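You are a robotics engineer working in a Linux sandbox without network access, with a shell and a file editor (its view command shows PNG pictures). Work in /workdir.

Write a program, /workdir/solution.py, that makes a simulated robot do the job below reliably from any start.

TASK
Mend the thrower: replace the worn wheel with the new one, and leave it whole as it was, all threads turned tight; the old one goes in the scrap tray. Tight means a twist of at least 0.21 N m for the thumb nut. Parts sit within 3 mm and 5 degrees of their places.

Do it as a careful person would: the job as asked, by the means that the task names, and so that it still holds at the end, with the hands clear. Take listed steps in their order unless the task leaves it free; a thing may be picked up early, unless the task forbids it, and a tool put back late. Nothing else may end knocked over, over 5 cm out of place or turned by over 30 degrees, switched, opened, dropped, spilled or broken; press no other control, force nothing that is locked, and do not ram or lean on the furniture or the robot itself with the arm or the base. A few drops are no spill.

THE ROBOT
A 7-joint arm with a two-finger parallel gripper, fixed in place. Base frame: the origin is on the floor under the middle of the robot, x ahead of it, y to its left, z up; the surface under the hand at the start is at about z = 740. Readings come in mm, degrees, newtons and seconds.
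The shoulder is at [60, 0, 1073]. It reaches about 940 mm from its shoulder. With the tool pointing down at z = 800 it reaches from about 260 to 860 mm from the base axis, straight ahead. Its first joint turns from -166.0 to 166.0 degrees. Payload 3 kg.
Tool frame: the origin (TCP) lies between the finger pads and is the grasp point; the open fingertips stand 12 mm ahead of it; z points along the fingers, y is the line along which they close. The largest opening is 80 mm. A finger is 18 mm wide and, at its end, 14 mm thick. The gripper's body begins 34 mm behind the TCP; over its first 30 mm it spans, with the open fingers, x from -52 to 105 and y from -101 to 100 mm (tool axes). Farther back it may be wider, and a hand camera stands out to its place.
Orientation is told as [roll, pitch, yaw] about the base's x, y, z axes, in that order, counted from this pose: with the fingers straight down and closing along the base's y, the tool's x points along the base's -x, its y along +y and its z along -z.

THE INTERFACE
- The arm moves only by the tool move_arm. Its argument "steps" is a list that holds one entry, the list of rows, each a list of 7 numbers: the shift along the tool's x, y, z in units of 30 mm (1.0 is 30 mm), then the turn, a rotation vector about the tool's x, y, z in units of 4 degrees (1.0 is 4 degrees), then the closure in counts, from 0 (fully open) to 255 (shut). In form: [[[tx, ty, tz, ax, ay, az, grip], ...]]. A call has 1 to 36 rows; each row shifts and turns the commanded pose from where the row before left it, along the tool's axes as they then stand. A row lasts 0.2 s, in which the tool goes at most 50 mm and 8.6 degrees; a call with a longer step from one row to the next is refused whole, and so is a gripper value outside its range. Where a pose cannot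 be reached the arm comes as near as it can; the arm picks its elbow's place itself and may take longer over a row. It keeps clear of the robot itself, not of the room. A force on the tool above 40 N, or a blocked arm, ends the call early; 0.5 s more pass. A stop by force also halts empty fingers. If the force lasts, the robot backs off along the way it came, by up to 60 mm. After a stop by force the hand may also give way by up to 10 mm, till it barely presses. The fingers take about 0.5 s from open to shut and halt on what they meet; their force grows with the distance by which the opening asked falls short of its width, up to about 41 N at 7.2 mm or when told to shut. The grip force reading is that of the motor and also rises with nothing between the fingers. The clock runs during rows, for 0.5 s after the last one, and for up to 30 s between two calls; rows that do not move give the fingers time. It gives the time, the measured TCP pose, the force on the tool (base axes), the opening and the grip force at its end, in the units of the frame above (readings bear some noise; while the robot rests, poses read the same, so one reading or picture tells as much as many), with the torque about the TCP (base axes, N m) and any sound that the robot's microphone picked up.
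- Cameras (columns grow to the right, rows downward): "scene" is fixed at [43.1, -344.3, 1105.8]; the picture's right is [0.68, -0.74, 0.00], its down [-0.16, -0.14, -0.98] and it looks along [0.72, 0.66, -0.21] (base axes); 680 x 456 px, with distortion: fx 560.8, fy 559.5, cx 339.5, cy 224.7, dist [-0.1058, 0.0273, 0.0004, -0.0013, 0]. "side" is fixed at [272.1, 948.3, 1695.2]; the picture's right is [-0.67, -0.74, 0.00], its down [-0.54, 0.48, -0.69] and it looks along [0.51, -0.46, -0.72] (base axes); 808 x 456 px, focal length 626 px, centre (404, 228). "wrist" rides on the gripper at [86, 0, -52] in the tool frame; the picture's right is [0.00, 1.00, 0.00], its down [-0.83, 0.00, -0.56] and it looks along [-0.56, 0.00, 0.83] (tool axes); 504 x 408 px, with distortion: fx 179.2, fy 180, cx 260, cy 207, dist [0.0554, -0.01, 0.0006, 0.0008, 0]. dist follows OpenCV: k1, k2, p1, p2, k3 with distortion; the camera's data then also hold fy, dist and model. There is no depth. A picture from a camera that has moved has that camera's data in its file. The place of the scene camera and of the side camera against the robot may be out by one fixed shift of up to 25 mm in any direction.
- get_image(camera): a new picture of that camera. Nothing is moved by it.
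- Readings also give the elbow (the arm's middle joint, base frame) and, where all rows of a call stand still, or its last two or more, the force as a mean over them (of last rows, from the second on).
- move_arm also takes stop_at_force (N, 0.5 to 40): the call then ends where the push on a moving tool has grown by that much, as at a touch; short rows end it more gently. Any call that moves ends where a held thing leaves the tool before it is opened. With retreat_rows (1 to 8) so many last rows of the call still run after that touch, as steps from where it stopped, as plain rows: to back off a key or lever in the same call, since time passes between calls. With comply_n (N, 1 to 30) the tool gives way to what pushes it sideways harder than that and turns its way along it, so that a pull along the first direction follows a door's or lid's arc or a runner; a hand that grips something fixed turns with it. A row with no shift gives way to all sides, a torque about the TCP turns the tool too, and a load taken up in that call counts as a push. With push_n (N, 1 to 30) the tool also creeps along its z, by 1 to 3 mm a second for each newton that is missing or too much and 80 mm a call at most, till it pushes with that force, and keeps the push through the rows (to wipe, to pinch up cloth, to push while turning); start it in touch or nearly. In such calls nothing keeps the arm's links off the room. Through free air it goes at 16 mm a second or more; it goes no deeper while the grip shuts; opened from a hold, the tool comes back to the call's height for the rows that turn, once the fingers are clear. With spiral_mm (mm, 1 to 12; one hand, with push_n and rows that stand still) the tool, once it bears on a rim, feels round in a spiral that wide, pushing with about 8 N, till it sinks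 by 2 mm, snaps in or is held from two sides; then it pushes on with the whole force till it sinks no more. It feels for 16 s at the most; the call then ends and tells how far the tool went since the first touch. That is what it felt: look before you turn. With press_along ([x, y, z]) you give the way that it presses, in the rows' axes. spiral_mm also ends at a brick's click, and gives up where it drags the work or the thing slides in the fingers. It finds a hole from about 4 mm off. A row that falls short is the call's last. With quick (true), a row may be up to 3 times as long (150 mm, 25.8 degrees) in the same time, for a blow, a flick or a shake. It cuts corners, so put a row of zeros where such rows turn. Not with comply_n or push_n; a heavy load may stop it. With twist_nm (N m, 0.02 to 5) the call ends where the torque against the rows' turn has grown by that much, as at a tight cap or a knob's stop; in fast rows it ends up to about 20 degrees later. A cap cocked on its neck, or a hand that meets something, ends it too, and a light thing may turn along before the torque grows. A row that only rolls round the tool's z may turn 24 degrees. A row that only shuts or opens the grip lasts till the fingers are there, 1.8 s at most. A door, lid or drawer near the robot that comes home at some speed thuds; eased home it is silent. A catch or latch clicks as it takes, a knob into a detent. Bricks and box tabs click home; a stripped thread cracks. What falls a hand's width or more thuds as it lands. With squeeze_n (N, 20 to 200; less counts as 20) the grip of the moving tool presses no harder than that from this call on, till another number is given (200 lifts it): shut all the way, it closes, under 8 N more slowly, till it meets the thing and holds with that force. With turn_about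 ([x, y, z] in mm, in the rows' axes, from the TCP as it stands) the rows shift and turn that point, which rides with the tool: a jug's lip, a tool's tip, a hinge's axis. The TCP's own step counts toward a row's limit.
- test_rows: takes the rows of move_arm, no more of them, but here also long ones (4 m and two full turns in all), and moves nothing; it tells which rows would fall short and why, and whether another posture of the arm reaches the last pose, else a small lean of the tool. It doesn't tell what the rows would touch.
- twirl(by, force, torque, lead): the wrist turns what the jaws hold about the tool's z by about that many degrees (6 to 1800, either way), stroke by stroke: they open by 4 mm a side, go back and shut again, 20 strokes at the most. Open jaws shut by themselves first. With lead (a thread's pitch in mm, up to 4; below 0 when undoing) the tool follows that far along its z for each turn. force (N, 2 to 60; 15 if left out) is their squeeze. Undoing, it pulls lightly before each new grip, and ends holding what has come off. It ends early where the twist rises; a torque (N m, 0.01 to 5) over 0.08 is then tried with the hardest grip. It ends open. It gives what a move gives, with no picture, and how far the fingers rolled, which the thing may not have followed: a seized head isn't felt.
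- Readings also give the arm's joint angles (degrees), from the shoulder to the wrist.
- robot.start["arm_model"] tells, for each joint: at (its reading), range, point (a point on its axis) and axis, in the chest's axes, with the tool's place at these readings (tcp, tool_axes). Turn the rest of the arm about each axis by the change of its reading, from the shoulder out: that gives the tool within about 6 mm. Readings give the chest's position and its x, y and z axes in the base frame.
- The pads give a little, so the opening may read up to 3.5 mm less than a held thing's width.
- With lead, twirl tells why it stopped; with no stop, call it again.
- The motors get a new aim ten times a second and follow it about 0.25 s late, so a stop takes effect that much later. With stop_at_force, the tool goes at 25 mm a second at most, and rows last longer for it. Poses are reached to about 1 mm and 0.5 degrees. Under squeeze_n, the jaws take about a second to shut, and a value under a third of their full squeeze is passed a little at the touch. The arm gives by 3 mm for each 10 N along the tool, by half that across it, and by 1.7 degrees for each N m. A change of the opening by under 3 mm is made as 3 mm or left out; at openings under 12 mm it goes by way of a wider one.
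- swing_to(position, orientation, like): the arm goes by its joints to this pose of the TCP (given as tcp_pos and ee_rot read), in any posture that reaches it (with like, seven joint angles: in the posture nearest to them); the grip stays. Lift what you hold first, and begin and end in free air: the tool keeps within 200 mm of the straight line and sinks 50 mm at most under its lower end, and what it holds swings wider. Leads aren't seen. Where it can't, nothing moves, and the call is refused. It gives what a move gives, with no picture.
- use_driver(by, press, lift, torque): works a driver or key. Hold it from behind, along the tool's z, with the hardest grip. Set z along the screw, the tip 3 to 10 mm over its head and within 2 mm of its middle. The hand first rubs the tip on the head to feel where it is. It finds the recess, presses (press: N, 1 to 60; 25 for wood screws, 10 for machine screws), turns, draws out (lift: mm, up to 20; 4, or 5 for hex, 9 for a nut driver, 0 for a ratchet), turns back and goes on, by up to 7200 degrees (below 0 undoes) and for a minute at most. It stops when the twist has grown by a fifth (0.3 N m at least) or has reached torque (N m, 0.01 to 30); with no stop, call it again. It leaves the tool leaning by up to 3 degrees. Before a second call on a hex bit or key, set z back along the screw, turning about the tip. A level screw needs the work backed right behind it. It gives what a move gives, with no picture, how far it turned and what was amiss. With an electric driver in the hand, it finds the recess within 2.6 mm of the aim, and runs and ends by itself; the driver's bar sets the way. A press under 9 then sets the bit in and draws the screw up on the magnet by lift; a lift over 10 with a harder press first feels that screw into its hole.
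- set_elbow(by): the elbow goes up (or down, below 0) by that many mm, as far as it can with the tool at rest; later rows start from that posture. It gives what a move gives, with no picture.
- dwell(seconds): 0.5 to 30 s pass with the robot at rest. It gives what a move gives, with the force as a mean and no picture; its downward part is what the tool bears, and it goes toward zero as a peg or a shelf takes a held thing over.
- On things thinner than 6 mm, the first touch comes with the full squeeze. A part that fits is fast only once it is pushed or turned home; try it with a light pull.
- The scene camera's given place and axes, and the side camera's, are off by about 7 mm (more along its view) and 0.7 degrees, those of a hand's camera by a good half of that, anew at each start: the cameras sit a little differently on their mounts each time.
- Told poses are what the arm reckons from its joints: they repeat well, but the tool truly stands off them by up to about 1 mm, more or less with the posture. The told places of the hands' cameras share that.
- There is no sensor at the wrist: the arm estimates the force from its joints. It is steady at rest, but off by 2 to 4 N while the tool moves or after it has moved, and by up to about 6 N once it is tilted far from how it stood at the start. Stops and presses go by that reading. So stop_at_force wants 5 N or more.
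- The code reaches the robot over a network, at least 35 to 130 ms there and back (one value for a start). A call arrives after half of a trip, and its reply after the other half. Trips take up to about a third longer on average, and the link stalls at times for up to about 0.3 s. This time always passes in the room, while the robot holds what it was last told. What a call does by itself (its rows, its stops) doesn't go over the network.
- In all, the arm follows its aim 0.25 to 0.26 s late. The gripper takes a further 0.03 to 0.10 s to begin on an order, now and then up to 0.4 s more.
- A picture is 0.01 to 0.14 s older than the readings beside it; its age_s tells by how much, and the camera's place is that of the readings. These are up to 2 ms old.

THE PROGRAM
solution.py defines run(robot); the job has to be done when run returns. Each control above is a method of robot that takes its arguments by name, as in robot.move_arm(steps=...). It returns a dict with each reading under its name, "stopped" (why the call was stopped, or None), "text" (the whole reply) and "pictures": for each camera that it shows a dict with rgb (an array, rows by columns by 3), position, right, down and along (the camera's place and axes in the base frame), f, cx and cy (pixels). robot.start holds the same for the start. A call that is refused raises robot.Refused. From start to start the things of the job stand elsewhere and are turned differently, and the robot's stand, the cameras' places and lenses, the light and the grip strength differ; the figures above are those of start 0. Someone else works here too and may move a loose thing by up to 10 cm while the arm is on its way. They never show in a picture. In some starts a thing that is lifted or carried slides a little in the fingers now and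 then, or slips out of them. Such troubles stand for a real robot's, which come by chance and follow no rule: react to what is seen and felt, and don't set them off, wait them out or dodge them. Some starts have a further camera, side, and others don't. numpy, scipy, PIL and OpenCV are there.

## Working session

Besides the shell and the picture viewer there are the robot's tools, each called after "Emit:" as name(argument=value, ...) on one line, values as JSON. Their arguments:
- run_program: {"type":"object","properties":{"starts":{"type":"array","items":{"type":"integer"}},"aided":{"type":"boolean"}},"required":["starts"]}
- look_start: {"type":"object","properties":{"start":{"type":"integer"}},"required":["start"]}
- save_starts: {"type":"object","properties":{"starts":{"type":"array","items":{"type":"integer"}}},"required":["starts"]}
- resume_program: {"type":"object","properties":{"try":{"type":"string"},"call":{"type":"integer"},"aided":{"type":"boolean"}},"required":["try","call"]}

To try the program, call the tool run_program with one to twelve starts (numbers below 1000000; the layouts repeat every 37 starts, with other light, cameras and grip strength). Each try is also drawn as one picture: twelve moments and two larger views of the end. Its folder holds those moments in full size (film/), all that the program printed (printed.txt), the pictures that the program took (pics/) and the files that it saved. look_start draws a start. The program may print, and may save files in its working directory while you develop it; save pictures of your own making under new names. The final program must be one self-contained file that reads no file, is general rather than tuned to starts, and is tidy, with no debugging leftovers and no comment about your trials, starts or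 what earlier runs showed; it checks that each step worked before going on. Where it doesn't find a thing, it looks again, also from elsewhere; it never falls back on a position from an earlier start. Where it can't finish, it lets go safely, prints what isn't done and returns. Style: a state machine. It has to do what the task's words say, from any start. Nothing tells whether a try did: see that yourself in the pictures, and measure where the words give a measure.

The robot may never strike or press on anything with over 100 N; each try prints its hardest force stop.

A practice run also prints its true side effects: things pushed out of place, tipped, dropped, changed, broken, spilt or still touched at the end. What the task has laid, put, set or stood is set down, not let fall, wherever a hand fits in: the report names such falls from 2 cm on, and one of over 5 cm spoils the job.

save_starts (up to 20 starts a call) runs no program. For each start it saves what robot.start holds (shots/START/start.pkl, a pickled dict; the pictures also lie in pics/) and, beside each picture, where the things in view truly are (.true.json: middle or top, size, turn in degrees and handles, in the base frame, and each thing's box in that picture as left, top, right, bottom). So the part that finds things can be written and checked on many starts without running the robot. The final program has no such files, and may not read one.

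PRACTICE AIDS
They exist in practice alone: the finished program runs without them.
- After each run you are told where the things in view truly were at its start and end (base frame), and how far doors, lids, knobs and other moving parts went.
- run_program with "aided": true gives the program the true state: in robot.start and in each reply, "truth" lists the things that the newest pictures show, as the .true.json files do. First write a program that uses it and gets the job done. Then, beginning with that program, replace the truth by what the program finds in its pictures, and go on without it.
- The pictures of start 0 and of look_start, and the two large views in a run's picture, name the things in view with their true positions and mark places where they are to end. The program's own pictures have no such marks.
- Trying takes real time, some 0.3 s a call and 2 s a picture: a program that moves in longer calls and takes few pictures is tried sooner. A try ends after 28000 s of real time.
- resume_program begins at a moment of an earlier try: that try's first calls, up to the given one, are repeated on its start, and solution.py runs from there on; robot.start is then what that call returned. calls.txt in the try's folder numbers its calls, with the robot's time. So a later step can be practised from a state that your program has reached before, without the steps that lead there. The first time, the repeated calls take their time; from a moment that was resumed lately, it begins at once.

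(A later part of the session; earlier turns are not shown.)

```bash
cd /workdir/dev; cat p4_table.py; sed -n 1,330p p5_job.py
```

```text
# ---------------------------------------------------------------------------- the table
LOW, BALLS, TALL = 32.0, 80.0, 300.0     # heights taken for small things, the tray of balls, and other large ones


def outside_hood(pose, points):
    """How far points lie outside the hood's outline, as seen from above."""
    return np.linalg.norm(np.maximum(np.abs(pose.local(points)[..., :2]) - HOOD_HALF, 0), axis=-1)


class Table:
    """What is known to stand on the table, and a map of where the table has been seen bare."""
    STEP = 5.0

    def __init__(self, thrower, views):
        self.thrower = self.hood = thrower
        self.tray = self.hood_spot = None
        self.things = []
        self.z = thrower.place[2] - HOOD_TOP
        self.cells = level_grid(at_height(thrower.place, self.z), 650, self.STEP)
        self.bare, self.trays = np.zeros((2, *self.cells.shape[:2]), bool)
        for view in views:
            self.note(view)
        self.top = filled_hull(np.argwhere(ndimage.binary_opening(self.bare, iterations=4))[:, ::-1], self.bare.shape)
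        unknown = self.top & ~self.bare & (outside_hood(thrower, self.cells) > 50)
        self.tall = ndimage.binary_opening(unknown, np.ones((16, 16)))

    def note(self, view):
        near = np.linalg.norm(self.cells - view.camera.place, axis=2) < 2.4 * (view.camera.place[2] - self.z)
        self.bare |= near & (view.sample(ndimage.binary_erosion(view.mask(WOOD), iterations=2), self.cells) > 0.5)
        self.trays |= view.sample(ndimage.binary_opening(view.mask(RED, GREEN, LIME), iterations=3), self.cells) > 0.9

    def within(self, point, radius):
        return np.linalg.norm((self.cells - point)[..., :2], axis=2) < radius

    def cell(self, points):
        steps = np.round((points - self.cells[0, 0])[..., :2] / self.STEP)
        return tuple(np.clip(steps, 0, len(self.cells) - 1).astype(int).T)

    def confirm(self, view, region):
        """Whether a region is still bare in a new picture. What stands there is entered."""
        taken = ndimage.binary_opening(view.sample(view.mask(WOOD) | view.covered, self.cells) < 0.5)
        if not (taken & region).any():
            return True
        self.bare &= ~(taken & ndimage.binary_dilation(region, iterations=12))
        return False

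    # ------------------------------------------------------------------------ what stands where
    def others(self, but=None):
        return [thing for thing in self.things if thing is not but and thing.where not in (Where.HELD, Where.LOST)]

    def solids(self, but=None):
        placed = [(self.thrower, BASE_SOLIDS), (self.hood, HOOD_SOLIDS), (self.tray, TRAY_SOLIDS)]
        placed += [(thing.pose, [thing.part.solid]) for thing in self.others(but)]
        return [pose.at(solid) for pose, solids in placed if pose for solid in solids]

    def screens(self, thing, place):
        """The solids that may hide a part on a place, or be taken for it."""
        pieces = [solid[solid[:, 2] > place[2] + 3] for solid in self.solids(thing)]
        return [piece for piece in pieces if len(piece)] + [other.pose.at(other.part.solid) for other in self.others(thing)]

    def heights(self, but=None):
        """How high the known solids stand above the table in each cell."""
        points, heights = np.vstack(self.solids(but)), np.zeros(self.bare.shape)
        np.maximum.at(heights, self.cell(points), points[:, 2] - self.z)
        return ndimage.grey_closing(heights, 2)

    def obstacles(self, but=None):
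        """Points on all that stands on the table, known or not, save a thing that is to be taken."""
        unknown = self.top & ~self.bare & ~ndimage.binary_dilation(self.heights(but) > 0, iterations=4)
        if but:
            unknown &= ~self.within(but.ground, but.part.radius + 20)
        heights = np.select([self.tall & ndimage.binary_dilation(self.trays, iterations=5), self.tall], [BALLS, TALL], LOW)
        return np.vstack(self.solids(but) + [self.cells[unknown & (heights >= level)] + level * UP
                                             for level in (LOW, 55, BALLS, 130, 185, 240, TALL)])

    def room(self, but=None):
        """Each cell's distance from the nearest one that is not free."""
        bare = self.bare | self.within(but.ground, but.part.radius + 20) if but else self.bare
        free = bare & self.top & (self.heights(but) == 0)
        if self.hood_spot:
            free &= outside_hood(self.hood_spot, self.cells) > 5
        return ndimage.distance_transform_edt(free) * self.STEP

    def is_parked(self, thing):
        return (thing.pose.tilt < 1 and abs(thing.pose.place[2] - self.z) < 1
                and self.room(thing)[self.cell(thing.pose.place)] > thing.part.radius + 30)

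    def in_tray(self, place):
        return (np.abs(self.tray.local(place)[:2]) < TRAY_HALF - 15).all()

    def likely_places(self, view, thing, near):
        """The places in a view at which a part may lie, the likeliest first."""
        part = thing.part
        levels = ndimage.grey_opening(self.heights(thing), 5)
        ground = self.cells + levels[..., None] * UP
        coloured = np.nan_to_num(view.sample(view.mask(*part.colours), ground + part.height / 2 * UP))
        size = int(part.radius / self.STEP) * 2 + 1
        density = ndimage.uniform_filter(ndimage.gaussian_filter(coloured, 0.7), size)
        peaks = (density == ndimage.maximum_filter(density, size)) & (density > 0.15)
        known = self.bare | ~self.tall | (levels > 0)
        places = list(ground[peaks & known & self.top & self.within(view.camera.place, 330)])
        places = sorted(places, key=lambda place: apart(place, near))[:25]
        if thing.home is not None and apart(thing.home, near) < 50:
            places += [thing.home + lift * UP for lift in (0, part.pin)]
        fits = [fit_stance([Patch(view, part, place, self.screens(thing, place))], place, turns=2)[0] for place in places]
        fits.sort(key=lambda fit: apart(fit.pose.place, near) / 1500 - fit.score)
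        return [part.ground(fit.pose) for fit in fits if fit.match > 0.45]

    # ------------------------------------------------------------------------ where things can go
    def choose_hood_spot(self, reaches):
        """A pose for the hood on the table: well clear of all, and off the ways of the small parts."""
        self.hood_spot = None
        room = self.room()
        avoid = np.vstack([np.linspace(self.thrower.place, self.tray.place, 8), self.thrower.at(BASE_SOLIDS[0][::40]),
                           self.thrower.at((-170, 0, 0)), [thing.ground for thing in self.others()]])
        options = []
        for turn in (0, 90):
            axes = turn_z(self.thrower.yaw + turn)
            around = level_grid(np.zeros(3), 135, self.STEP)
            margin = ndimage.minimum_filter(room, footprint=outside_hood(Pose(np.zeros(3), axes), around) == 0)
            for cell in np.argwhere(margin[::3, ::3] >= 15) * 3:
                pose = Pose(self.cells[tuple(cell)] + HOOD_HEIGHT * UP, axes)
                score = (min(margin[tuple(cell)], 45) + 0.5 * min(outside_hood(pose, avoid).min(), 130)
                         - 0.06 * apart(pose.place, self.thrower.place) - turn / 9)
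                options.append((score, pose))
        self.hood_spot = next((pose for _, pose in sorted(options, key=lambda option: -option[0]) if reaches(pose)), None)
        if self.hood_spot is None:
            raise Trouble("there is no room on the table for the hood")

    def spots(self, part):
        """Places on the table with room for a part, the best first."""
        cells, room = self.cells[::4, ::4].reshape(-1, 3), self.room()[::4, ::4].ravel() - part.radius
        edge = ndimage.distance_transform_edt(self.top)[::4, ::4].ravel() * self.STEP
        cost = (np.linalg.norm((cells - self.thrower.at((-150, 0, 0)))[:, :2], axis=1)
                - 4 * np.minimum(room, 65) - 2 * np.minimum(edge, 110))
        return [cells[index] for index in np.argsort(cost) if room[index] >= 36]


# ---------------------------------------------------------------------------- looking about
HOVER = 65.0                 # the hand looks at a thing from this far above its grip
AMPLE = 15.0                 # more room than this round the hand is no gain
SEARCH_SPOTS = [(-60, -260), (-220, -100), (140, -260), (-220, 150), (-120, -440), (-40, 230),
                (-260, -330), (170, 0), (0, 0)]


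class Looker:
    """Finds things with the hand's camera."""

    def __init__(self, robot):
        self.robot, self.arm = robot, Arm(robot)
        self.wood, self.mount = wood_hue(robot.start["pictures"]["wrist"]), np.zeros(6)
        self.table = None
        self.hood_held, self.hood_near = False, None

    @property
    def cruise(self):
        """The height at which the hand, with a part in it, passes over all that it works on."""
        if self.table is None:
            return TABLE_ABOUT + HOOD_TOP + 70
        if self.table.hood is None:
            return self.table.z + 280
        return max(solid[:, 2].max() for solid in self.table.solids()) + 38

    def look(self):
        picture = self.robot.get_image(camera="wrist")["pictures"]["wrist"]
        view = View(picture, self.wood, self.mount, Pose(self.arm.pos, self.arm.axes), self.arm.opening)
        if self.table and not self.hood_held:
            self.table.note(view)
        return view

    def look_from(self, point, axes):
        """A picture from a pose, or from as near to it as the arm's length and tall things allow."""
        arm, obstacles = self.arm, self.table.obstacles() if self.table else np.zeros((0, 3))
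        point = arm.within_reach(point, axes)
        for _ in range(30):
            if arm.clearance(obstacles, point, axes, WIDE_OPEN) > AMPLE:
                break
            point = point + (15 * UP if point[2] < self.cruise else turn_z(arm.bearing(point)) @ (-15, 0, 0))
        arm.travel(point, axes, self.cruise, None if arm.gap == 0 else WIDE_OPEN)
        return self.look()

    def look_down_on(self, point, height=60.0):
        """A picture from that far above the cruising height, with the camera nearly over a point."""
        axes = attitude(self.arm.bearing(point))
        return self.look_from(at_height(point - 30 * axes[:, 0], self.cruise + height), axes)

    def search(self, near):
        """Yields pictures: of a place, of its surroundings, and then of the whole table."""
        around = near + [(-140, 0, 0), (70, 110, 0), (70, -110, 0)] @ turn_z(self.arm.bearing(near)).T
        spots = sorted((self.table.thrower.at((*xy, 0)) for xy in SEARCH_SPOTS), key=lambda spot: apart(spot, near))
        for spot in [near, *around, *spots]:
            if apart(spot, self.arm.shoulder) > 330:
                yield self.look_down_on(spot)

    def locate_tray(self, near):
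        for view in self.search(near):
            tray = find_tray(view, self.table.z)
            if tray:
                self.table.tray = tray
                return view
        raise Missing("the scrap tray is nowhere to be seen")

    def locate_hood(self):
        """Finds the hood, however it lies."""
        levels = self.table.z + HOOD_HEIGHT + np.array([0, 25, 50, 75])
        for view in self.search(self.hood_near):
            spot = blue_spot(view, levels[1])
            if spot is not None:
                view = self.look_down_on(spot + turn_z(self.arm.bearing(spot)) @ (30, 0, 0), 0)
                guesses = [match_hood(view, at_height(spot, level)) for level in levels]
                self.table.hood = measure_hood(view, [guess for guess in guesses if guess])
                if self.table.hood:
                    return
        raise Missing("the hood is nowhere to be seen")

    def locate(self, thing):
        """Searches for a part and finds out how it lies."""
        near, refuted = thing.pose.place, []
        for view in self.search(near):
            for place in self.table.likely_places(view, thing, near)[:3]:
                if all(np.linalg.norm(place - other) > thing.part.radius for other in refuted):
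                    if self.examine(thing, place):
                        return
                    refuted.append(place)
        raise Missing(f"the {thing.part.name} is nowhere to be seen")

    def examine(self, thing, place):
        """Whether a part lies at a place, by close pictures from above and from two sides."""
        patches, solids = [], self.table.screens(thing, place)
        for turn, beyond in ((0, 70), (-80, -30), (130, -30)):
            axes = attitude(self.arm.bearing(place) + turn)
            view = self.look_from(place + (HOVER + thing.part.height) * UP - beyond * axes[:, 0], axes)
            patches.append(Patch(view, thing.part, place, solids))
        fit = fit_anyhow(patches, place)
        if fit.match < GOOD_MATCH:
            return False
        thing.pose, thing.where = fit.pose, Where.ASTRAY
        if self.table.is_parked(thing):
            thing.where = Where.PARKED
        print(f"The {thing.part.name} is {thing.where.value}, tilted by {fit.pose.tilt:.0f} degrees.")
        return True

    def sees(self, thing):
        """Whether a new picture shows a part as it is thought to lie. Its pose is then made exact."""
        ground = thing.ground
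        patches = [Patch(self.look(), thing.part, ground, self.table.screens(thing, ground))]
        fit = fit_part(patches, ground, thing.pose.axes, 2)
        if fit.match < GOOD_MATCH or apart(fit.pose.place, thing.pose.place) > 9:
            thing.where = Where.LOST
            return False
        thing.pose = fit.pose
        return True


# ---------------------------------------------------------------------------- handling
TURNING_LEANS = (0, 15, 18, 21, 24, 27, 30)
TURNING_GAP, FEELING_GAP = 44.0, 12.0
TIGHTENING_SQUEEZE = 36
SLIDE = 8.0                  # a part may have slid this far in the fingers and still be fitted
HOOD_LIFT = 105.0


@dataclass
class Hold:
    """A pose of the hand, the opening with which it comes, and the width of what it takes."""
    point: np.ndarray
    axes: np.ndarray
    gap: float
    width: float
    cost: float = 0.0


def open_gap(width):
    return min(width + 18, WIDE_OPEN)


def grip_point(thing, lean):
    """Where the TCP takes a part: by its widest piece, the fingers clear of what it lies on."""
    part, pose = thing.part, thing.pose
    waist, heights = pose.at(np.mean(part.drums[-1][1:]) * UP), pose.at(part.rims)[..., 2]
    return at_height(waist, max(waist[2], heights.max() - 24, heights.min() + max(part.grip, finger_depth(lean) + 1)))


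def righting_lean(part, axis):
    """For a part with a given axis in the tool's frame: the lean in which the hand can set it down
    most upright, and the tilt that is left then."""
    if abs(axis[1]) > 0.7:
        return 0.0, 90.0
    middle = np.mean(LEAN_RANGE)
    upright = middle + wrap(np.degrees(np.arctan2(axis[0], -axis[2])) - middle, 360 if 180 in part.stances else 180)
    lean = np.clip(upright, *LEAN_RANGE)
    return lean, abs(upright - lean)


class Handler(Looker):
    """Takes things, carries them, sets them down and turns them."""

    def best_hold(self, holds, obstacles, least):
        """The hold with the best balance of cost and room, of those that can be reached; or None."""
        arm, best_score, best = self.arm, -np.inf, None
        obstacles = obstacles[np.linalg.norm((obstacles - holds[0].point)[:, :2], axis=1) < 290]
        yaws = np.array([arm.angles(hold.point, hold.axes)[0] for hold in holds])
        rolls = yaws - arm.bearing(holds[0].point) - np.mean(ROLL_RANGE)
        costs = [hold.cost for hold in holds] + 0.02 * np.abs(yaws - arm.yaw) + 0.2 * np.maximum(np.abs(rolls) - 110, 0)
        for cost, hold in sorted(zip(costs, holds), key=lambda pair: pair[0]):
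            if AMPLE - cost <= best_score:
                break
            if arm.reaches(hold.point, hold.axes) and arm.reaches(hold.point + HOVER * UP, hold.axes):
                free = arm.clearance(obstacles, hold.point, hold.axes, hold.gap, hold.width)
                score = min(free, AMPLE) - cost + min(free - 2, 0) * 15
                if free >= least and score > best_score:
                    best_score, best = score, hold
        return best

    def holds_on(self, thing, wanted):
        """The ways to take a part. Those cost least after which it is upright, in a wanted lean if any."""
        part, axis = thing.part, thing.pose.axes[:, 2]
        for lean in (LEAN_RANGE[0], -15, *TURNING_LEANS, 40, LEAN_RANGE[1]):
            point = grip_point(thing, lean)
            for yaw in heading(axis) + np.arange(0, 360, 10):
                axes = attitude(yaw, lean)
                askew = np.degrees(np.arcsin(min(abs(axis @ axes[:, 1]), 1)))
                if not 15 < askew < 85:
                    width = part.width if askew <= 15 else part.height
                    cost = (0.3 * min(askew, 90 - askew) + 0.5 * righting_lean(part, axis @ axes)[1] + 0.2 * abs(lean)
                            + 25 * (thing.pose.tilt < 1 and wanted not in (None, lean)))
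                    yield Hold(point, axes, open_gap(width), width, cost)
                    yield Hold(point, axes, width + 9, width, cost + 7)

    # ------------------------------------------------------------------------ taking parts
    def check_held(self, thing):
        if abs(self.arm.opening - thing.width) > 3.5:
            raise Trouble(f"the hand does not hold the {thing.part.name}")

    def take(self, thing, point, width):
        """From above: down round a part, and shut."""
        arm = self.arm
        if apart(point, arm.aim) > 0.2:
            arm.approach(at_height(point, arm.aim[2]))
        arm.approach(point, short=3.5)
        arm.set_gap(0)
        thing.width = width
        self.check_held(thing)

    def lift(self, thing, force=20):
        """Draws what the fingers have taken a little way up; from then on it counts as held."""
        arm = self.arm
        tool = Pose(arm.pos, arm.axes)
        thing.pose, thing.where = Pose(tool.local(thing.pose.place), arm.axes.T @ thing.pose.axes), Where.HELD
        if force:
            arm.approach(arm.aim + 15 * UP, force=force)
        else:
            arm.rise(15, step=3)
        self.check_held(thing)

    def free_hand(self):
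        arm = self.arm
        arm.set_gap(min(arm.opening + 14, WIDE_OPEN) if arm.gap == 0 else arm.gap)
        arm.rise(max(self.cruise - arm.aim[2], 0), step=12)

    def pick_up(self, thing, wanted=None):
        """Picks a loose part up, wherever and however it lies. Returns whether it stood upright."""
        part, failed = thing.part, []
        for _ in range(8):
            if thing.where is Where.LOST:
                self.locate(thing)
            holds, obstacles = list(self.holds_on(thing, wanted)), self.table.obstacles(thing)
            for hold in holds:
                hold.cost += 40 * sum(apart(hold.point, other.point) < 10 and np.trace(hold.axes.T @ other.axes) > 2.85
                                      for other in failed)
            hold = self.best_hold(holds, obstacles[obstacles[:, 2] > thing.ground[2] + 2.5], -8)
            if hold is None:
                thing.where = Where.LOST
                raise Missing(f"the hand cannot get at the {part.name}")
            try:
                self.arm.travel(hold.point + HOVER * UP, hold.axes, self.cruise, hold.gap)
                if not self.sees(thing):
                    continue
                self.take(thing, grip_point(thing, self.arm.angles(hold.point, hold.axes)[1]), hold.width)
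            except Trouble as trouble:
                print(f"Another look is needed: {trouble}.")
                failed.append(hold)
                thing.where = Where.LOST
                self.free_hand()
                continue
            upright = thing.pose.tilt < 0.01
            self.lift(thing)
            return upright
        raise Missing(f"the {part.name} could not be picked up")

    def fetch(self, thing, lean=0):
        """Gets a loose part into the hand so that it is upright in a given lean."""
        for _ in range(8):
            if self.pick_up(thing, lean) and abs(self.arm.angles(self.arm.aim, self.arm.aim_axes)[1] - lean) < 1.5:
                return
            self.park(thing)
        raise Trouble(f"the {thing.part.name} will not stand upright")

    def take_off_shaft(self, thing):
        part, point = thing.part, grip_point(thing, 0)
        self.arm.travel(point + 30 * UP, attitude(self.table.thrower.yaw), self.cruise, open_gap(part.width))
        self.take(thing, point, part.width)
        self.lift(thing, force=None)
        if self.arm.pos[2] < point[2] + 10:
            thing.pose, thing.where = Pose(thing.home, np.eye(3)), Where.SEATED
            raise Trouble(f"the {part.name} does not come off")
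        self.arm.rise(part.pin, step=10)
        self.check_held(thing)

    # ------------------------------------------------------------------------ setting parts down
    @staticmethod
    def hang(thing, axes):
        """How far a held part reaches below the TCP in an attitude."""
        return -(thing.pose.at(thing.part.rims) @ axes[2]).min()

    def hold_over(self, thing, ground, lean, obstacles, least):
        """The best way to set a held part down on a place with a lean, or None."""
        point = ground + max(self.hang(thing, attitude(0, lean)), finger_depth(lean)) * UP
        holds = [Hold(point, attitude(yaw, lean), thing.width + 12, thing.width) for yaw in range(0, 360, 10)]
        return self.best_hold(holds, obstacles[obstacles[:, 2] > ground[2] + 2.5], least)

    def set_down(self, thing, hold, ground):
        """From above: down until the part bears on the ground, and away without it."""
        arm = self.arm
        self.check_held(thing)
        arm.creep(hold.point + 20 * UP, 5, BUMP)
        if arm.touch_down(hold.point[2]) > 2 * SLIDE:
            raise Trouble(f"something lies under the {thing.part.name}")
        self.check_held(thing)
        middle = Pose(arm.pos, arm.axes).at(thing.pose.at(thing.part.height / 2 * UP))
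        arm.set_gap(hold.gap)
        thing.pose, thing.where = Pose(at_height(middle, ground[2]), np.eye(3)), Where.ASTRAY
        arm.rise(25, step=12)
        arm.run(arm.line(arm.aim, arm.aim + (HOVER - 25) * UP, 25, gap=open_gap(thing.width)))

    def park(self, thing):
        """Sets a held part down on a free spot of the table, as upright as the hand can."""
        arm, part, table = self.arm, thing.part, self.table
        lean, tilt = righting_lean(part, thing.pose.axes[:, 2])
        for _ in range(4):
            obstacles = table.obstacles()
            spots = [spot for spot in table.spots(part)[:300]
                     if arm.reaches(spot + turn_z(arm.bearing(spot)) @ (30, 0, FINGER_TIP), attitude(arm.bearing(spot)))]
            spot, hold = next(((spot, hold) for spot in spots if (hold := self.hold_over(thing, spot, lean, obstacles, 12))),
                              (None, None))
            if hold is None:
                break
            arm.travel(hold.point + (HOVER + part.radius) * UP, hold.axes, self.cruise)
            self.check_held(thing)
            view = self.look()
            view.covered |= view.outline(view.tool.at(thing.pose.at(part.solid) * 1.2 + 2 * SLIDE * UP * (part.solid[:, 2:] == 0)))
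            if table.confirm(view, table.within(spot, part.radius + 30)):
                self.set_down(thing, hold, spot)
                if tilt > 2:
                    thing.where = Where.LOST
                elif self.sees(thing):
                    thing.where = Where.PARKED
                return
        raise Trouble(f"there is no free spot for the {part.name}")

    def put_aside(self, thing):
        """Sees to it that a part that is off the thrower stands upright on the table."""
        for _ in range(8):
            if thing.where is Where.LOST:
                self.locate(thing)
            if thing.where not in (Where.HELD, Where.ASTRAY):
```

```bash
cd /workdir/dev; sed -n 331,868p p5_job.py
```

```text
                return
            if thing.where is Where.ASTRAY:
                self.pick_up(thing)
            self.park(thing)
        raise Trouble(f"the {thing.part.name} will not stand upright")

    def bring_over_seat(self, thing, axes):
        self.arm.travel(thing.home + (self.hang(thing, axes) + thing.part.pin + 20) * UP, axes, self.cruise)
        self.check_held(thing)

    def slip_on(self, thing, short=0.0):
        """From above its pin: lowers a held part to so far short of its seat, feeling for the hole."""
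        arm = self.arm
        rest = thing.home[2] + short + self.hang(thing, arm.aim_axes)
        for _ in range(3):
            left = arm.touch_down(rest, beyond=4)
            self.check_held(thing)
            if left < 1.8:
                return
            captured = arm.feel_for_hole()
            self.check_held(thing)
            if arm.pos[2] < rest + (SLIDE if captured else 1.8):
                return
        raise Trouble(f"the {thing.part.name} does not go on")

    def leave_on_seat(self, thing):
        """Lets go of a part, and feels with the fingertips whether it is all the way down."""
        arm, part = self.arm, thing.part
        arm.run([(at_height(arm.aim, arm.pos[2]), arm.aim_axes, 0)])
        arm.set_gap(open_gap(part.width))
        thing.pose, thing.where = Pose(thing.home, np.eye(3)), Where.LOST
        top = thing.home + (part.height + finger_depth(arm.angles(arm.aim, arm.aim_axes)[1])) * UP
        arm.run(arm.line(arm.aim, top + 14 * UP, 12))
        arm.set_gap(FEELING_GAP)
        left = arm.touch_down(top[2], beyond=5)
        arm.rise(25, step=12)
        if abs(left) > 2.3:
            raise Trouble(f"the {part.name} is not felt on its seat")
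        thing.where = Where.SEATED

    # ------------------------------------------------------------------------ threads
    def turning_range(self, nut):
        """The least lean with which the hand can turn a nut well, and the yaws that it has then."""
        point = nut.home + NUT.grip * UP
        for lean in TURNING_LEANS:
            yaws = self.arm.bearing(point) + np.arange(100 if lean else ROLL_RANGE[0] + 3, ROLL_RANGE[1] - 18)
            yaws = [yaw for yaw in yaws if self.arm.reaches(point, attitude(yaw, lean))]
            if len(yaws) > 80:
                break
        if len(yaws) < 30:
            raise Trouble("a thumb nut is out of reach")
        return lean, yaws[0], yaws[-1]

    @staticmethod
    def nut_point(nut):
        return nut.home + (NUT.grip + np.clip(nut.undone * PITCH / 360, 0, THREAD_LENGTH)) * UP

    def take_nut(self, nut, axes):
        self.arm.travel(self.nut_point(nut) + 35 * UP, axes, self.cruise, TURNING_GAP)
        self.take(nut, self.nut_point(nut), NUT.width)

    def stroke(self, nut, first, last, lean, lead, squeeze):
        """Takes a new grip on a nut at one yaw and turns it to another, the hand leading it up or
        down a little."""
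        arm = self.arm
        point = at_height(nut.home, arm.pos[2])
        poses = [(point, attitude(arm.yaw, lean), arm.gap)]
        if abs(arm.yaw - first) > 1:
            poses += [(point, attitude(arm.yaw, lean), TURNING_GAP)]
            point = self.nut_point(nut)
            poses += arm.sweep(point, arm.yaw, first, lean, TURNING_GAP)
            poses += poses[-1:]
        poses += [(point, attitude(first, lean), 0), (point + lead * UP, attitude(first, lean), 0)]
        arm.run(poses + arm.sweep(point + lead * UP, first, last, lean, 0), squeeze_n=squeeze)
        self.check_held(nut)
        nut.undone += last - first

    def comes_up(self):
        """Whether the held nut follows a light pull; if not, the hand goes back down."""
        arm, start = self.arm, self.arm.aim
        for pull in (4, 8):
            arm.run([(start + pull * UP, arm.aim_axes, 0)])
            if arm.aim[2] - arm.pos[2] > 2:
                arm.run([(start, arm.aim_axes, 0)])
                return False
        return True

    def feel_twist(self, lean):
        """The mean torque on the hand over three small turns in the tightening sense."""
        arm, readings = self.arm, []
        for _ in range(3):
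            arm.run([(arm.aim, attitude(arm.yaw - 3, lean), arm.gap)])
            readings.append(arm.twist)
        return float(np.mean(readings))

    def lift_nut(self, nut):
        nut.pose = Pose(self.arm.pos - NUT.grip * UP, np.eye(3))
        self.lift(nut)

    def unscrew(self, nut):
        lean, low, high = self.turning_range(nut)
        self.take_nut(nut, attitude(low, lean))
        nut.where = Where.SEATED
        while nut.undone < 2 * 360 * THREAD_LENGTH / PITCH:
            self.stroke(nut, low, high, lean, 3, FULL_SQUEEZE)
            if self.arm.aim[2] - self.arm.pos[2] < 1.2 and self.comes_up():
                return self.lift_nut(nut)
        raise Trouble("a thumb nut does not come off")

    def start_nut(self, nut, lean, low, high):
        """Sets a nut on its stud and turns it until its thread holds it."""
        self.fetch(nut, lean)
        self.bring_over_seat(nut, attitude(high, lean))
        self.slip_on(nut, THREAD_LENGTH)
        nut.pose, nut.where = Pose(nut.home, np.eye(3)), Where.LOST
        nut.undone = start = 360 * THREAD_LENGTH / PITCH
        while nut.undone > start - 450:
            self.stroke(nut, high, low, lean, -2, TIGHTENING_SQUEEZE)
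        if self.comes_up():
            self.lift_nut(nut)
            raise Trouble("a thumb nut does not take its thread")
        nut.where = Where.SEATED

    def screw_on(self, nut):
        """Turns a nut down its stud until the fingers slip on it, measuring the torque."""
        arm = self.arm
        lean, low, high = self.turning_range(nut)
        low += 9
        if nut.where is Where.SEATED:
            self.take_nut(nut, attitude(high, lean))
        else:
            self.start_nut(nut, lean, low, high)
        while nut.undone > 30:
            self.stroke(nut, high, low, lean, -1, TIGHTENING_SQUEEZE)
        arm.run([(self.nut_point(nut), arm.aim_axes, TURNING_GAP)] + arm.sweep(self.nut_point(nut), arm.yaw, low + 40, lean, TURNING_GAP)
                + arm.sweep(self.nut_point(nut), low + 40, low + 9, lean, TURNING_GAP))
        idle, passed = np.mean([self.feel_twist(lean) for _ in range(2)]), 0
        while passed < 2:
            if nut.undone < -1000:
                nut.undone = 0.0
                raise Trouble("a thumb nut does not get tight")
            squeeze = TIGHTENING_SQUEEZE if nut.undone > -500 else FULL_SQUEEZE
            self.stroke(nut, min(high, low + (50 if passed else 100)), low, lean, -1, squeeze)
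            twist = self.feel_twist(lean) - idle
            passed = passed + 1 if twist > 1.25 * TIGHT else 0
        print(f"A thumb nut is tight at {twist:.2f} N m.")
        nut.undone = 0.0
        try:
            self.leave_on_seat(nut)
        except Trouble:
            nut.where = Where.SEATED
            raise
        nut.where = Where.TIGHT

    # ------------------------------------------------------------------------ the hood
    def reaches_handle(self, hood):
        handle = hood.at(HANDLE)
        return all(self.arm.reaches(handle + turn_z(self.arm.bearing(handle)) @ (out, 0, up), hood.axes @ attitude(90))
                   for out, up in ((20, 0), (20, 150), (-90, 0)))

    def lose_hood(self):
        self.hood_held, self.hood_near, self.table.hood = False, self.arm.pos, None

    def take_hood(self):
        """Measures the hood afresh from above its handle, takes hold of that and lifts it clear."""
        arm, table = self.arm, self.table
        for _ in range(5):
            if table.hood is None:
                self.locate_hood()
            expected = table.hood
            arm.travel(expected.at(HANDLE + 90 * UP), expected.axes @ attitude(90), self.cruise, 40)
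            table.hood = hood = measure_hood(self.look(), [expected])
            if hood is None:
                self.lose_hood()
            elif np.linalg.norm(hood.place - expected.place) < 10 and hood.angle_to(expected) < 5:
                break
        else:
            raise Trouble("the pictures of the hood do not agree")
        arm.travel(hood.at(HANDLE + 60 * UP), hood.axes @ attitude(90), 0)
        self.lose_hood()
        arm.approach(hood.at(HANDLE), short=4)
        arm.set_gap(0)
        self.check_hood_held()
        self.hood_held = True
        arm.approach(at_height(arm.aim, table.thrower.place[2] + HANDLE[2] + HOOD_LIFT), force=25)

    def check_hood_held(self):
        if abs(self.arm.opening - HANDLE_WIDTH) > 3.5:
            raise Trouble("the hand does not hold the hood")

    def held_hood(self):
        """The pose of the hood in the hand, where it may have slid or swung."""
        self.check_hood_held()
        view, guesses = self.look(), []
        for swing, slide in ((0, 0), (0, 12), (-18, 5), (18, 5)):
            axes = self.arm.axes @ attitude(90, swing).T
            guesses.append(Pose(self.arm.pos - axes @ (HANDLE + slide * UP), axes))
        rough = tip_hood(view, guesses)
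        return fit_hood([view], rough, (10,) * 6) or rough

    def carry_hood(self, goal, above, high=False):
        """Takes the held hood to so far above a pose; a high way leads over the thrower."""
        hood, arm = self.held_hood(), self.arm
        turn = goal.axes @ hood.axes.T
        offset = turn @ (arm.pos - hood.place) + arm.aim - arm.pos
        level = self.table.thrower.place[2] + HOOD_LIFT + offset[2] + 130 * np.sin(np.radians(hood.tilt))
        arm.travel(goal.place + above * UP + offset, turn @ arm.aim_axes, level if high else 0)

    def release_hood(self, near):
        """Lets go of the hood and measures where it lies."""
        self.check_hood_held()
        self.arm.set_gap(40)
        self.lose_hood()
        self.arm.rise(25, step=12)
        self.arm.rise(65, step=25)
        self.table.hood = measure_hood(self.look(), [near])
        if self.table.hood is None:
            raise Trouble("the hood is not seen where it was set down")

    def park_hood(self):
        spot = self.table.hood_spot
        self.carry_hood(spot, 50, high=True)
        self.carry_hood(spot, 20)
        self.arm.touch_down(self.arm.aim[2] - 20)
        self.release_hood(spot)


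# ---------------------------------------------------------------------------- the job
CALIBRATION_VIEWS = [((-35, -25, 95), -55), ((-35, 0, 95), 50), ((-45, -25, 90), 160)]
TRIES = 8                    # of each state


class State(Enum):
    SURVEY = "find the thrower, the new wheel and the scrap tray"
    UNDO_NUTS = "undo the thumb nuts"
    LIFT_HOOD = "lift the hood off"
    GATHER_NUTS = "have the thumb nuts at hand"
    CHOOSE_WHEEL = "tell which wheel is worn"
    PULL_CAP = "pull the shaft cap off"
    TAKE_SPACER = "take the spacer off"
    SCRAP_WHEEL = "put the worn wheel in the scrap tray"
    FIT_WHEEL = "fit the new wheel"
    FIT_SPACER = "put the spacer back"
    FIT_CAP = "press the shaft cap on"
    FIT_HOOD = "put the hood back"
    FIT_NUTS = "turn the thumb nuts tight"
    INSPECT = "check the finished work"
    DONE = "done"


class Job(Handler):
    """The state machine. Each state has a method that does what is left of its step, checks it
    and names the next state; after a trouble the hand is freed and the state begins again."""

    def __init__(self, robot):
        super().__init__(robot)
        self.nuts, self.stacks = [], []
        self.cap = self.spacer = self.worn_wheel = self.new_wheel = None

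    def find_thrower(self):
        """The hood's rough pose and the picture that showed it."""
        level = TABLE_ABOUT + HOOD_TOP
        views = [View(picture, wood_hue(picture)) for picture in self.robot.start["pictures"].values()]
        guesses = [blue_spot(view, level - 25) for view in views]
        guesses = [guess for guess in guesses if guess is not None and apart(guess, self.arm.shoulder) < 1000]
        guesses += [self.arm.shoulder + turn_z(bearing) @ (600, 0, 0) for bearing in (30, 75, -15, -60, 120)]
        for guess in guesses:
            for _ in range(2):
                view = self.look_down_on(guess - turn_z(self.arm.bearing(guess)) @ (95, 0, 0), 130)
                guess = blue_spot(view, level - 10)
                if guess is None:
                    break
                rough = match_hood(view, at_height(guess, level))
                rough = rough and fit_hood([view], rough, (20, 20, 0, 0, 0, 10))
                if rough and apart(rough.place, view.camera.place) < 260:
                    return rough, view
        raise Missing("the thrower is nowhere to be seen")

    def measure_thrower(self):
        """The thrower's exact pose, from pictures that also calibrate the camera and from a touch."""
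        arm = self.arm
        rough, overview = self.find_thrower()
        views = [overview] + [self.look_from(rough.at(local), attitude(rough.yaw + yaw)) for local, yaw in CALIBRATION_VIEWS]
        rough = fit_hood(views, rough, (20, 20, 10, 0, 0, 10), self.mount)
        if rough is None:
            raise Trouble("the pictures of the hood do not agree")
        arm.travel(rough.at((-50, -55, FINGER_TIP + 25)), arm.aim_axes, self.cruise, gap=0)
        error = arm.touch_down(rough.place[2] + FINGER_TIP, beyond=20)
        arm.run(arm.line(arm.aim, arm.aim + 20 * UP, 8, gap=WIDE_OPEN))
        thrower = fit_hood(views, Pose(rough.place + error * UP, rough.axes), (20, 20, 0, 0, 0, 10), self.mount)
        if thrower is None or abs(error) > 18:
            raise Trouble("what the fingers felt does not agree with the pictures")
        return thrower, views

    def survey(self):
        self.mount, self.table = np.zeros(6), None
        thrower, views = self.measure_thrower()
        beside = thrower.at((*SEARCH_SPOTS[0], 0))
        views.append(self.look_down_on(beside, 100))
        table = self.table = Table(thrower, views)
        self.nuts = [Thing.seated(NUT, thrower, xy) for xy in STUDS]
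        self.stacks = [[Thing.seated(part, thrower, xy) for part in (CAP, SPACER, NEW_WHEEL)] for xy in SHAFTS]
        self.new_wheel = Thing(NEW_WHEEL, None, Pose(beside, np.eye(3)), Where.LOST)
        table.things = [*self.nuts, *self.stacks[0], *self.stacks[1], self.new_wheel]
        self.locate_tray(beside)
        self.locate(self.new_wheel)
        table.choose_hood_spot(self.reaches_handle)
        return State.UNDO_NUTS

    def undo_nuts(self):
        for nut in self.nuts:
            if nut.where in (Where.SEATED, Where.TIGHT):
                self.unscrew(nut)
            try:
                self.put_aside(nut)
            except Missing as trouble:
                print(f"That has to wait until the hood is off: {trouble}.")
        return State.LIFT_HOOD

    def hood_is_aside(self):
        table, hood = self.table, self.table.hood
        return (hood.tilt < 2.5 and abs(hood.place[2] - HOOD_HEIGHT - table.z) < 4
                and (apart(hood.place, table.hood_spot.place) < 15
                     or outside_hood(hood, np.vstack(table.solids()[:1] + [table.tray.place] + [
                         thing.ground for thing in table.others()])).min() > 80))

    def lift_hood(self):
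        table = self.table
        if table.hood is None:
            self.locate_hood()
        if not self.hood_is_aside():
            for _ in range(3):
                if table.confirm(self.look_down_on(table.hood_spot.place), outside_hood(table.hood_spot, table.cells) < 10):
                    break
                table.choose_hood_spot(self.reaches_handle)
            self.take_hood()
            self.park_hood()
            if not self.hood_is_aside():
                raise Trouble("the hood does not stand on the table")
        table.hood_spot = Pose(at_height(table.hood.place, table.z + HOOD_HEIGHT), turn_z(table.hood.yaw))
        return State.GATHER_NUTS

    def gather_nuts(self):
        for nut in self.nuts:
            self.put_aside(nut)
        return State.FIT_HOOD if self.new_wheel.where is Where.SEATED else State.CHOOSE_WHEEL

    def choose_wheel(self):
        thrower = self.table.thrower
        view = self.look_from(thrower.at((0, 0, 80)), attitude(thrower.yaw))
        orange = [view.share(NEW_WHEEL.colours, wheel.home + ring(23, NEW_WHEEL.height)) for *_, wheel in self.stacks]
        if min(orange) > 0.2 or max(orange) < 0.4:
            raise Trouble("it is not clear which wheel is worn")
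        self.cap, self.spacer, self.worn_wheel = self.stacks[int(np.argmin(orange))]
        self.worn_wheel.part, self.new_wheel.home = WORN_WHEEL, self.worn_wheel.home
        return State.PULL_CAP

    def pull_cap(self):
        if self.cap.where is Where.SEATED:
            self.take_off_shaft(self.cap)
        self.put_aside(self.cap)
        return State.TAKE_SPACER

    def take_spacer(self):
        if self.spacer.where is Where.SEATED:
            self.take_off_shaft(self.spacer)
        self.put_aside(self.spacer)
        return State.SCRAP_WHEEL

    def check_scrapped(self):
        table, wheel = self.table, self.worn_wheel
        view = self.locate_tray(table.tray.place)
        places = [place for place in table.likely_places(view, wheel, table.tray.place)[:2] if table.in_tray(place)]
        if not places:
            wheel.where = Where.LOST
            return False
        wheel.pose, wheel.where = Pose(places[0], np.eye(3)), Where.SCRAPPED
        return True

    def scrap_wheel(self):
        arm, table, wheel = self.arm, self.table, self.worn_wheel
        if wheel.where is Where.SEATED:
            self.take_off_shaft(wheel)
        else:
            self.fetch(wheel)
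        for _ in range(4):
            expected = table.tray
            ground = arm.within_reach(expected.place + (TRAY_FLOOR + FINGER_TIP) * UP, attitude(0)) - FINGER_TIP * UP
            hold = self.hold_over(wheel, ground, 0, table.obstacles(), -3)
            if hold is None or not table.in_tray(ground):
                raise Trouble("the hand cannot get into the scrap tray")
            arm.travel(at_height(hold.point, self.cruise), hold.axes, self.cruise)
            self.check_held(wheel)
            table.tray = find_tray(self.look(), table.z) or expected
            if table.tray is expected:
                self.locate_tray(expected.place)
            elif apart(table.tray.place, expected.place) < 10:
                break
        else:
            raise Trouble("the pictures of the scrap tray do not agree")
        self.set_down(wheel, hold, ground)
        if not self.check_scrapped():
            raise Trouble("the worn wheel is not seen in the scrap tray")
        return State.INSPECT if self.new_wheel.where is Where.SEATED else State.FIT_WHEEL

    def fit_wheel(self):
        wheel, arm, yaw = self.new_wheel, self.arm, self.table.thrower.yaw
        self.fetch(wheel)
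        self.bring_over_seat(wheel, attitude(yaw))
        top = arm.pos + (NEW_WHEEL.height - self.hang(wheel, arm.axes)) * UP
        hub = find_hub(self.look(), top)
        if hub is None or apart(hub[0], top) > 4:
            raise Trouble("the new wheel has slid in the fingers")
        arm.travel(arm.aim, attitude(arm.yaw + np.clip(wrap(yaw - hub[1], 60), -28, 28)), 0)
        self.slip_on(wheel)
        self.leave_on_seat(wheel)
        return State.FIT_SPACER

    def fit_spacer(self):
        self.fetch(self.spacer)
        self.bring_over_seat(self.spacer, attitude(self.table.thrower.yaw))
        self.slip_on(self.spacer)
        self.leave_on_seat(self.spacer)
        return State.FIT_CAP

    def fit_cap(self):
        cap, arm = self.cap, self.arm
        self.fetch(cap)
        self.bring_over_seat(cap, attitude(self.table.thrower.yaw))
        arm.sounds = ""
        self.slip_on(cap, 1.5)
        for force in (25, 36, 40):
            if "snap" not in arm.sounds:
                arm.creep(arm.aim - 18 * UP, 2, force)
        if "snap" not in arm.sounds:
            raise Trouble("the shaft cap does not snap home")
        self.leave_on_seat(cap)
        return State.FIT_HOOD

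    def hood_is_on(self):
        hood, seat = self.table.hood, self.table.thrower
        return hood is not None and np.linalg.norm(hood.place - seat.place) < 2.5 and hood.angle_to(seat) < 1.5

    def fit_hood(self):
        arm, seat = self.arm, self.table.thrower
        if self.table.hood is None:
            self.locate_hood()
        if not self.hood_is_on():
            self.take_hood()
            self.carry_hood(seat, HOOD_LIFT, high=True)
            self.carry_hood(seat, 30)
            for nudge in [(0, 0, 0)] * 2 + list(ring(0.8, count=6)):
                self.carry_hood(Pose(seat.at(nudge), seat.axes), 18)
                arm.touch_down(arm.aim[2] - 18, beyond=6)
                if self.held_hood().place[2] < seat.place[2] + 4:
                    break
                arm.rise(10)
            else:
                raise Trouble("the hood does not go over the studs")
            self.release_hood(seat)
            if not self.hood_is_on():
                raise Trouble("the hood does not sit on the thrower")
        return State.FIT_NUTS

    def fit_nuts(self):
        try:
            for nut in self.nuts:
                if nut.where is not Where.TIGHT:
                    self.screw_on(nut)
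        except Missing as trouble:
            print(f"The hood has to come off again: {trouble}.")
            return State.UNDO_NUTS
        return State.INSPECT

    def inspect(self):
        seat = self.table.thrower
        if not self.check_scrapped():
            return State.SCRAP_WHEEL
        view = self.look_down_on(seat.at((20, 0, 0)), 40)
        hood = measure_hood(view, [seat])
        if (hood is None or apart(hood.place, seat.place) > 3
                or any(view.share(NUT.colours, nut.home + ring(9, NUT.height)) < 0.5 for nut in self.nuts)):
            raise Trouble("the thrower does not look whole")
        return State.DONE

    def recover(self):
        """After a trouble: sets down what is still in the hand, and notes what has left it."""
        arm = self.arm
        held = next((thing for thing in self.table.things if thing.where is Where.HELD), None) if self.table else None
        grips = arm.gap == 0 and arm.opening > 7 and "left the tool" not in arm.stopped
        if grips and self.hood_held:
            self.park_hood()
        elif grips and held:
            held.width = arm.opening
            self.park(held)
            held.where = Where.LOST
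        else:
            if held:
                held.pose, held.where = Pose(arm.pos, np.eye(3)), Where.LOST
            if self.hood_held:
                self.lose_hood()
            self.free_hand()

    def give_up(self):
        """Lets go safely and takes the hand away."""
        arm = self.arm
        try:
            self.recover()
        except (Trouble, self.robot.Refused):
            with suppress(Trouble, self.robot.Refused):
                if arm.gap == 0:
                    arm.touch_down(TABLE_ABOUT)
                self.free_hand()

    def run(self):
        state, entries, troubled = State.SURVEY, dict.fromkeys(State, 0), False
        while state is not State.DONE and entries[state] < TRIES:
            print(f"Next: {state.value}.")
            entries[state] += 1
            try:
                if troubled:
                    self.recover()
                    troubled = False
                state = getattr(self, state.name.lower())()
            except (Trouble, self.robot.Refused) as trouble:
                print(f"That did not work: {trouble}.")
                entries[state] += 2 * isinstance(trouble, Missing)
                troubled = True
        if state is State.DONE:
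            print("The thrower is mended.")
        else:
            self.give_up()
            states = list(State)
            print("Not done: " + "; ".join(step.value for step in states[states.index(state):-1]) + ".")


def run(robot):
    Job(robot).run()
```

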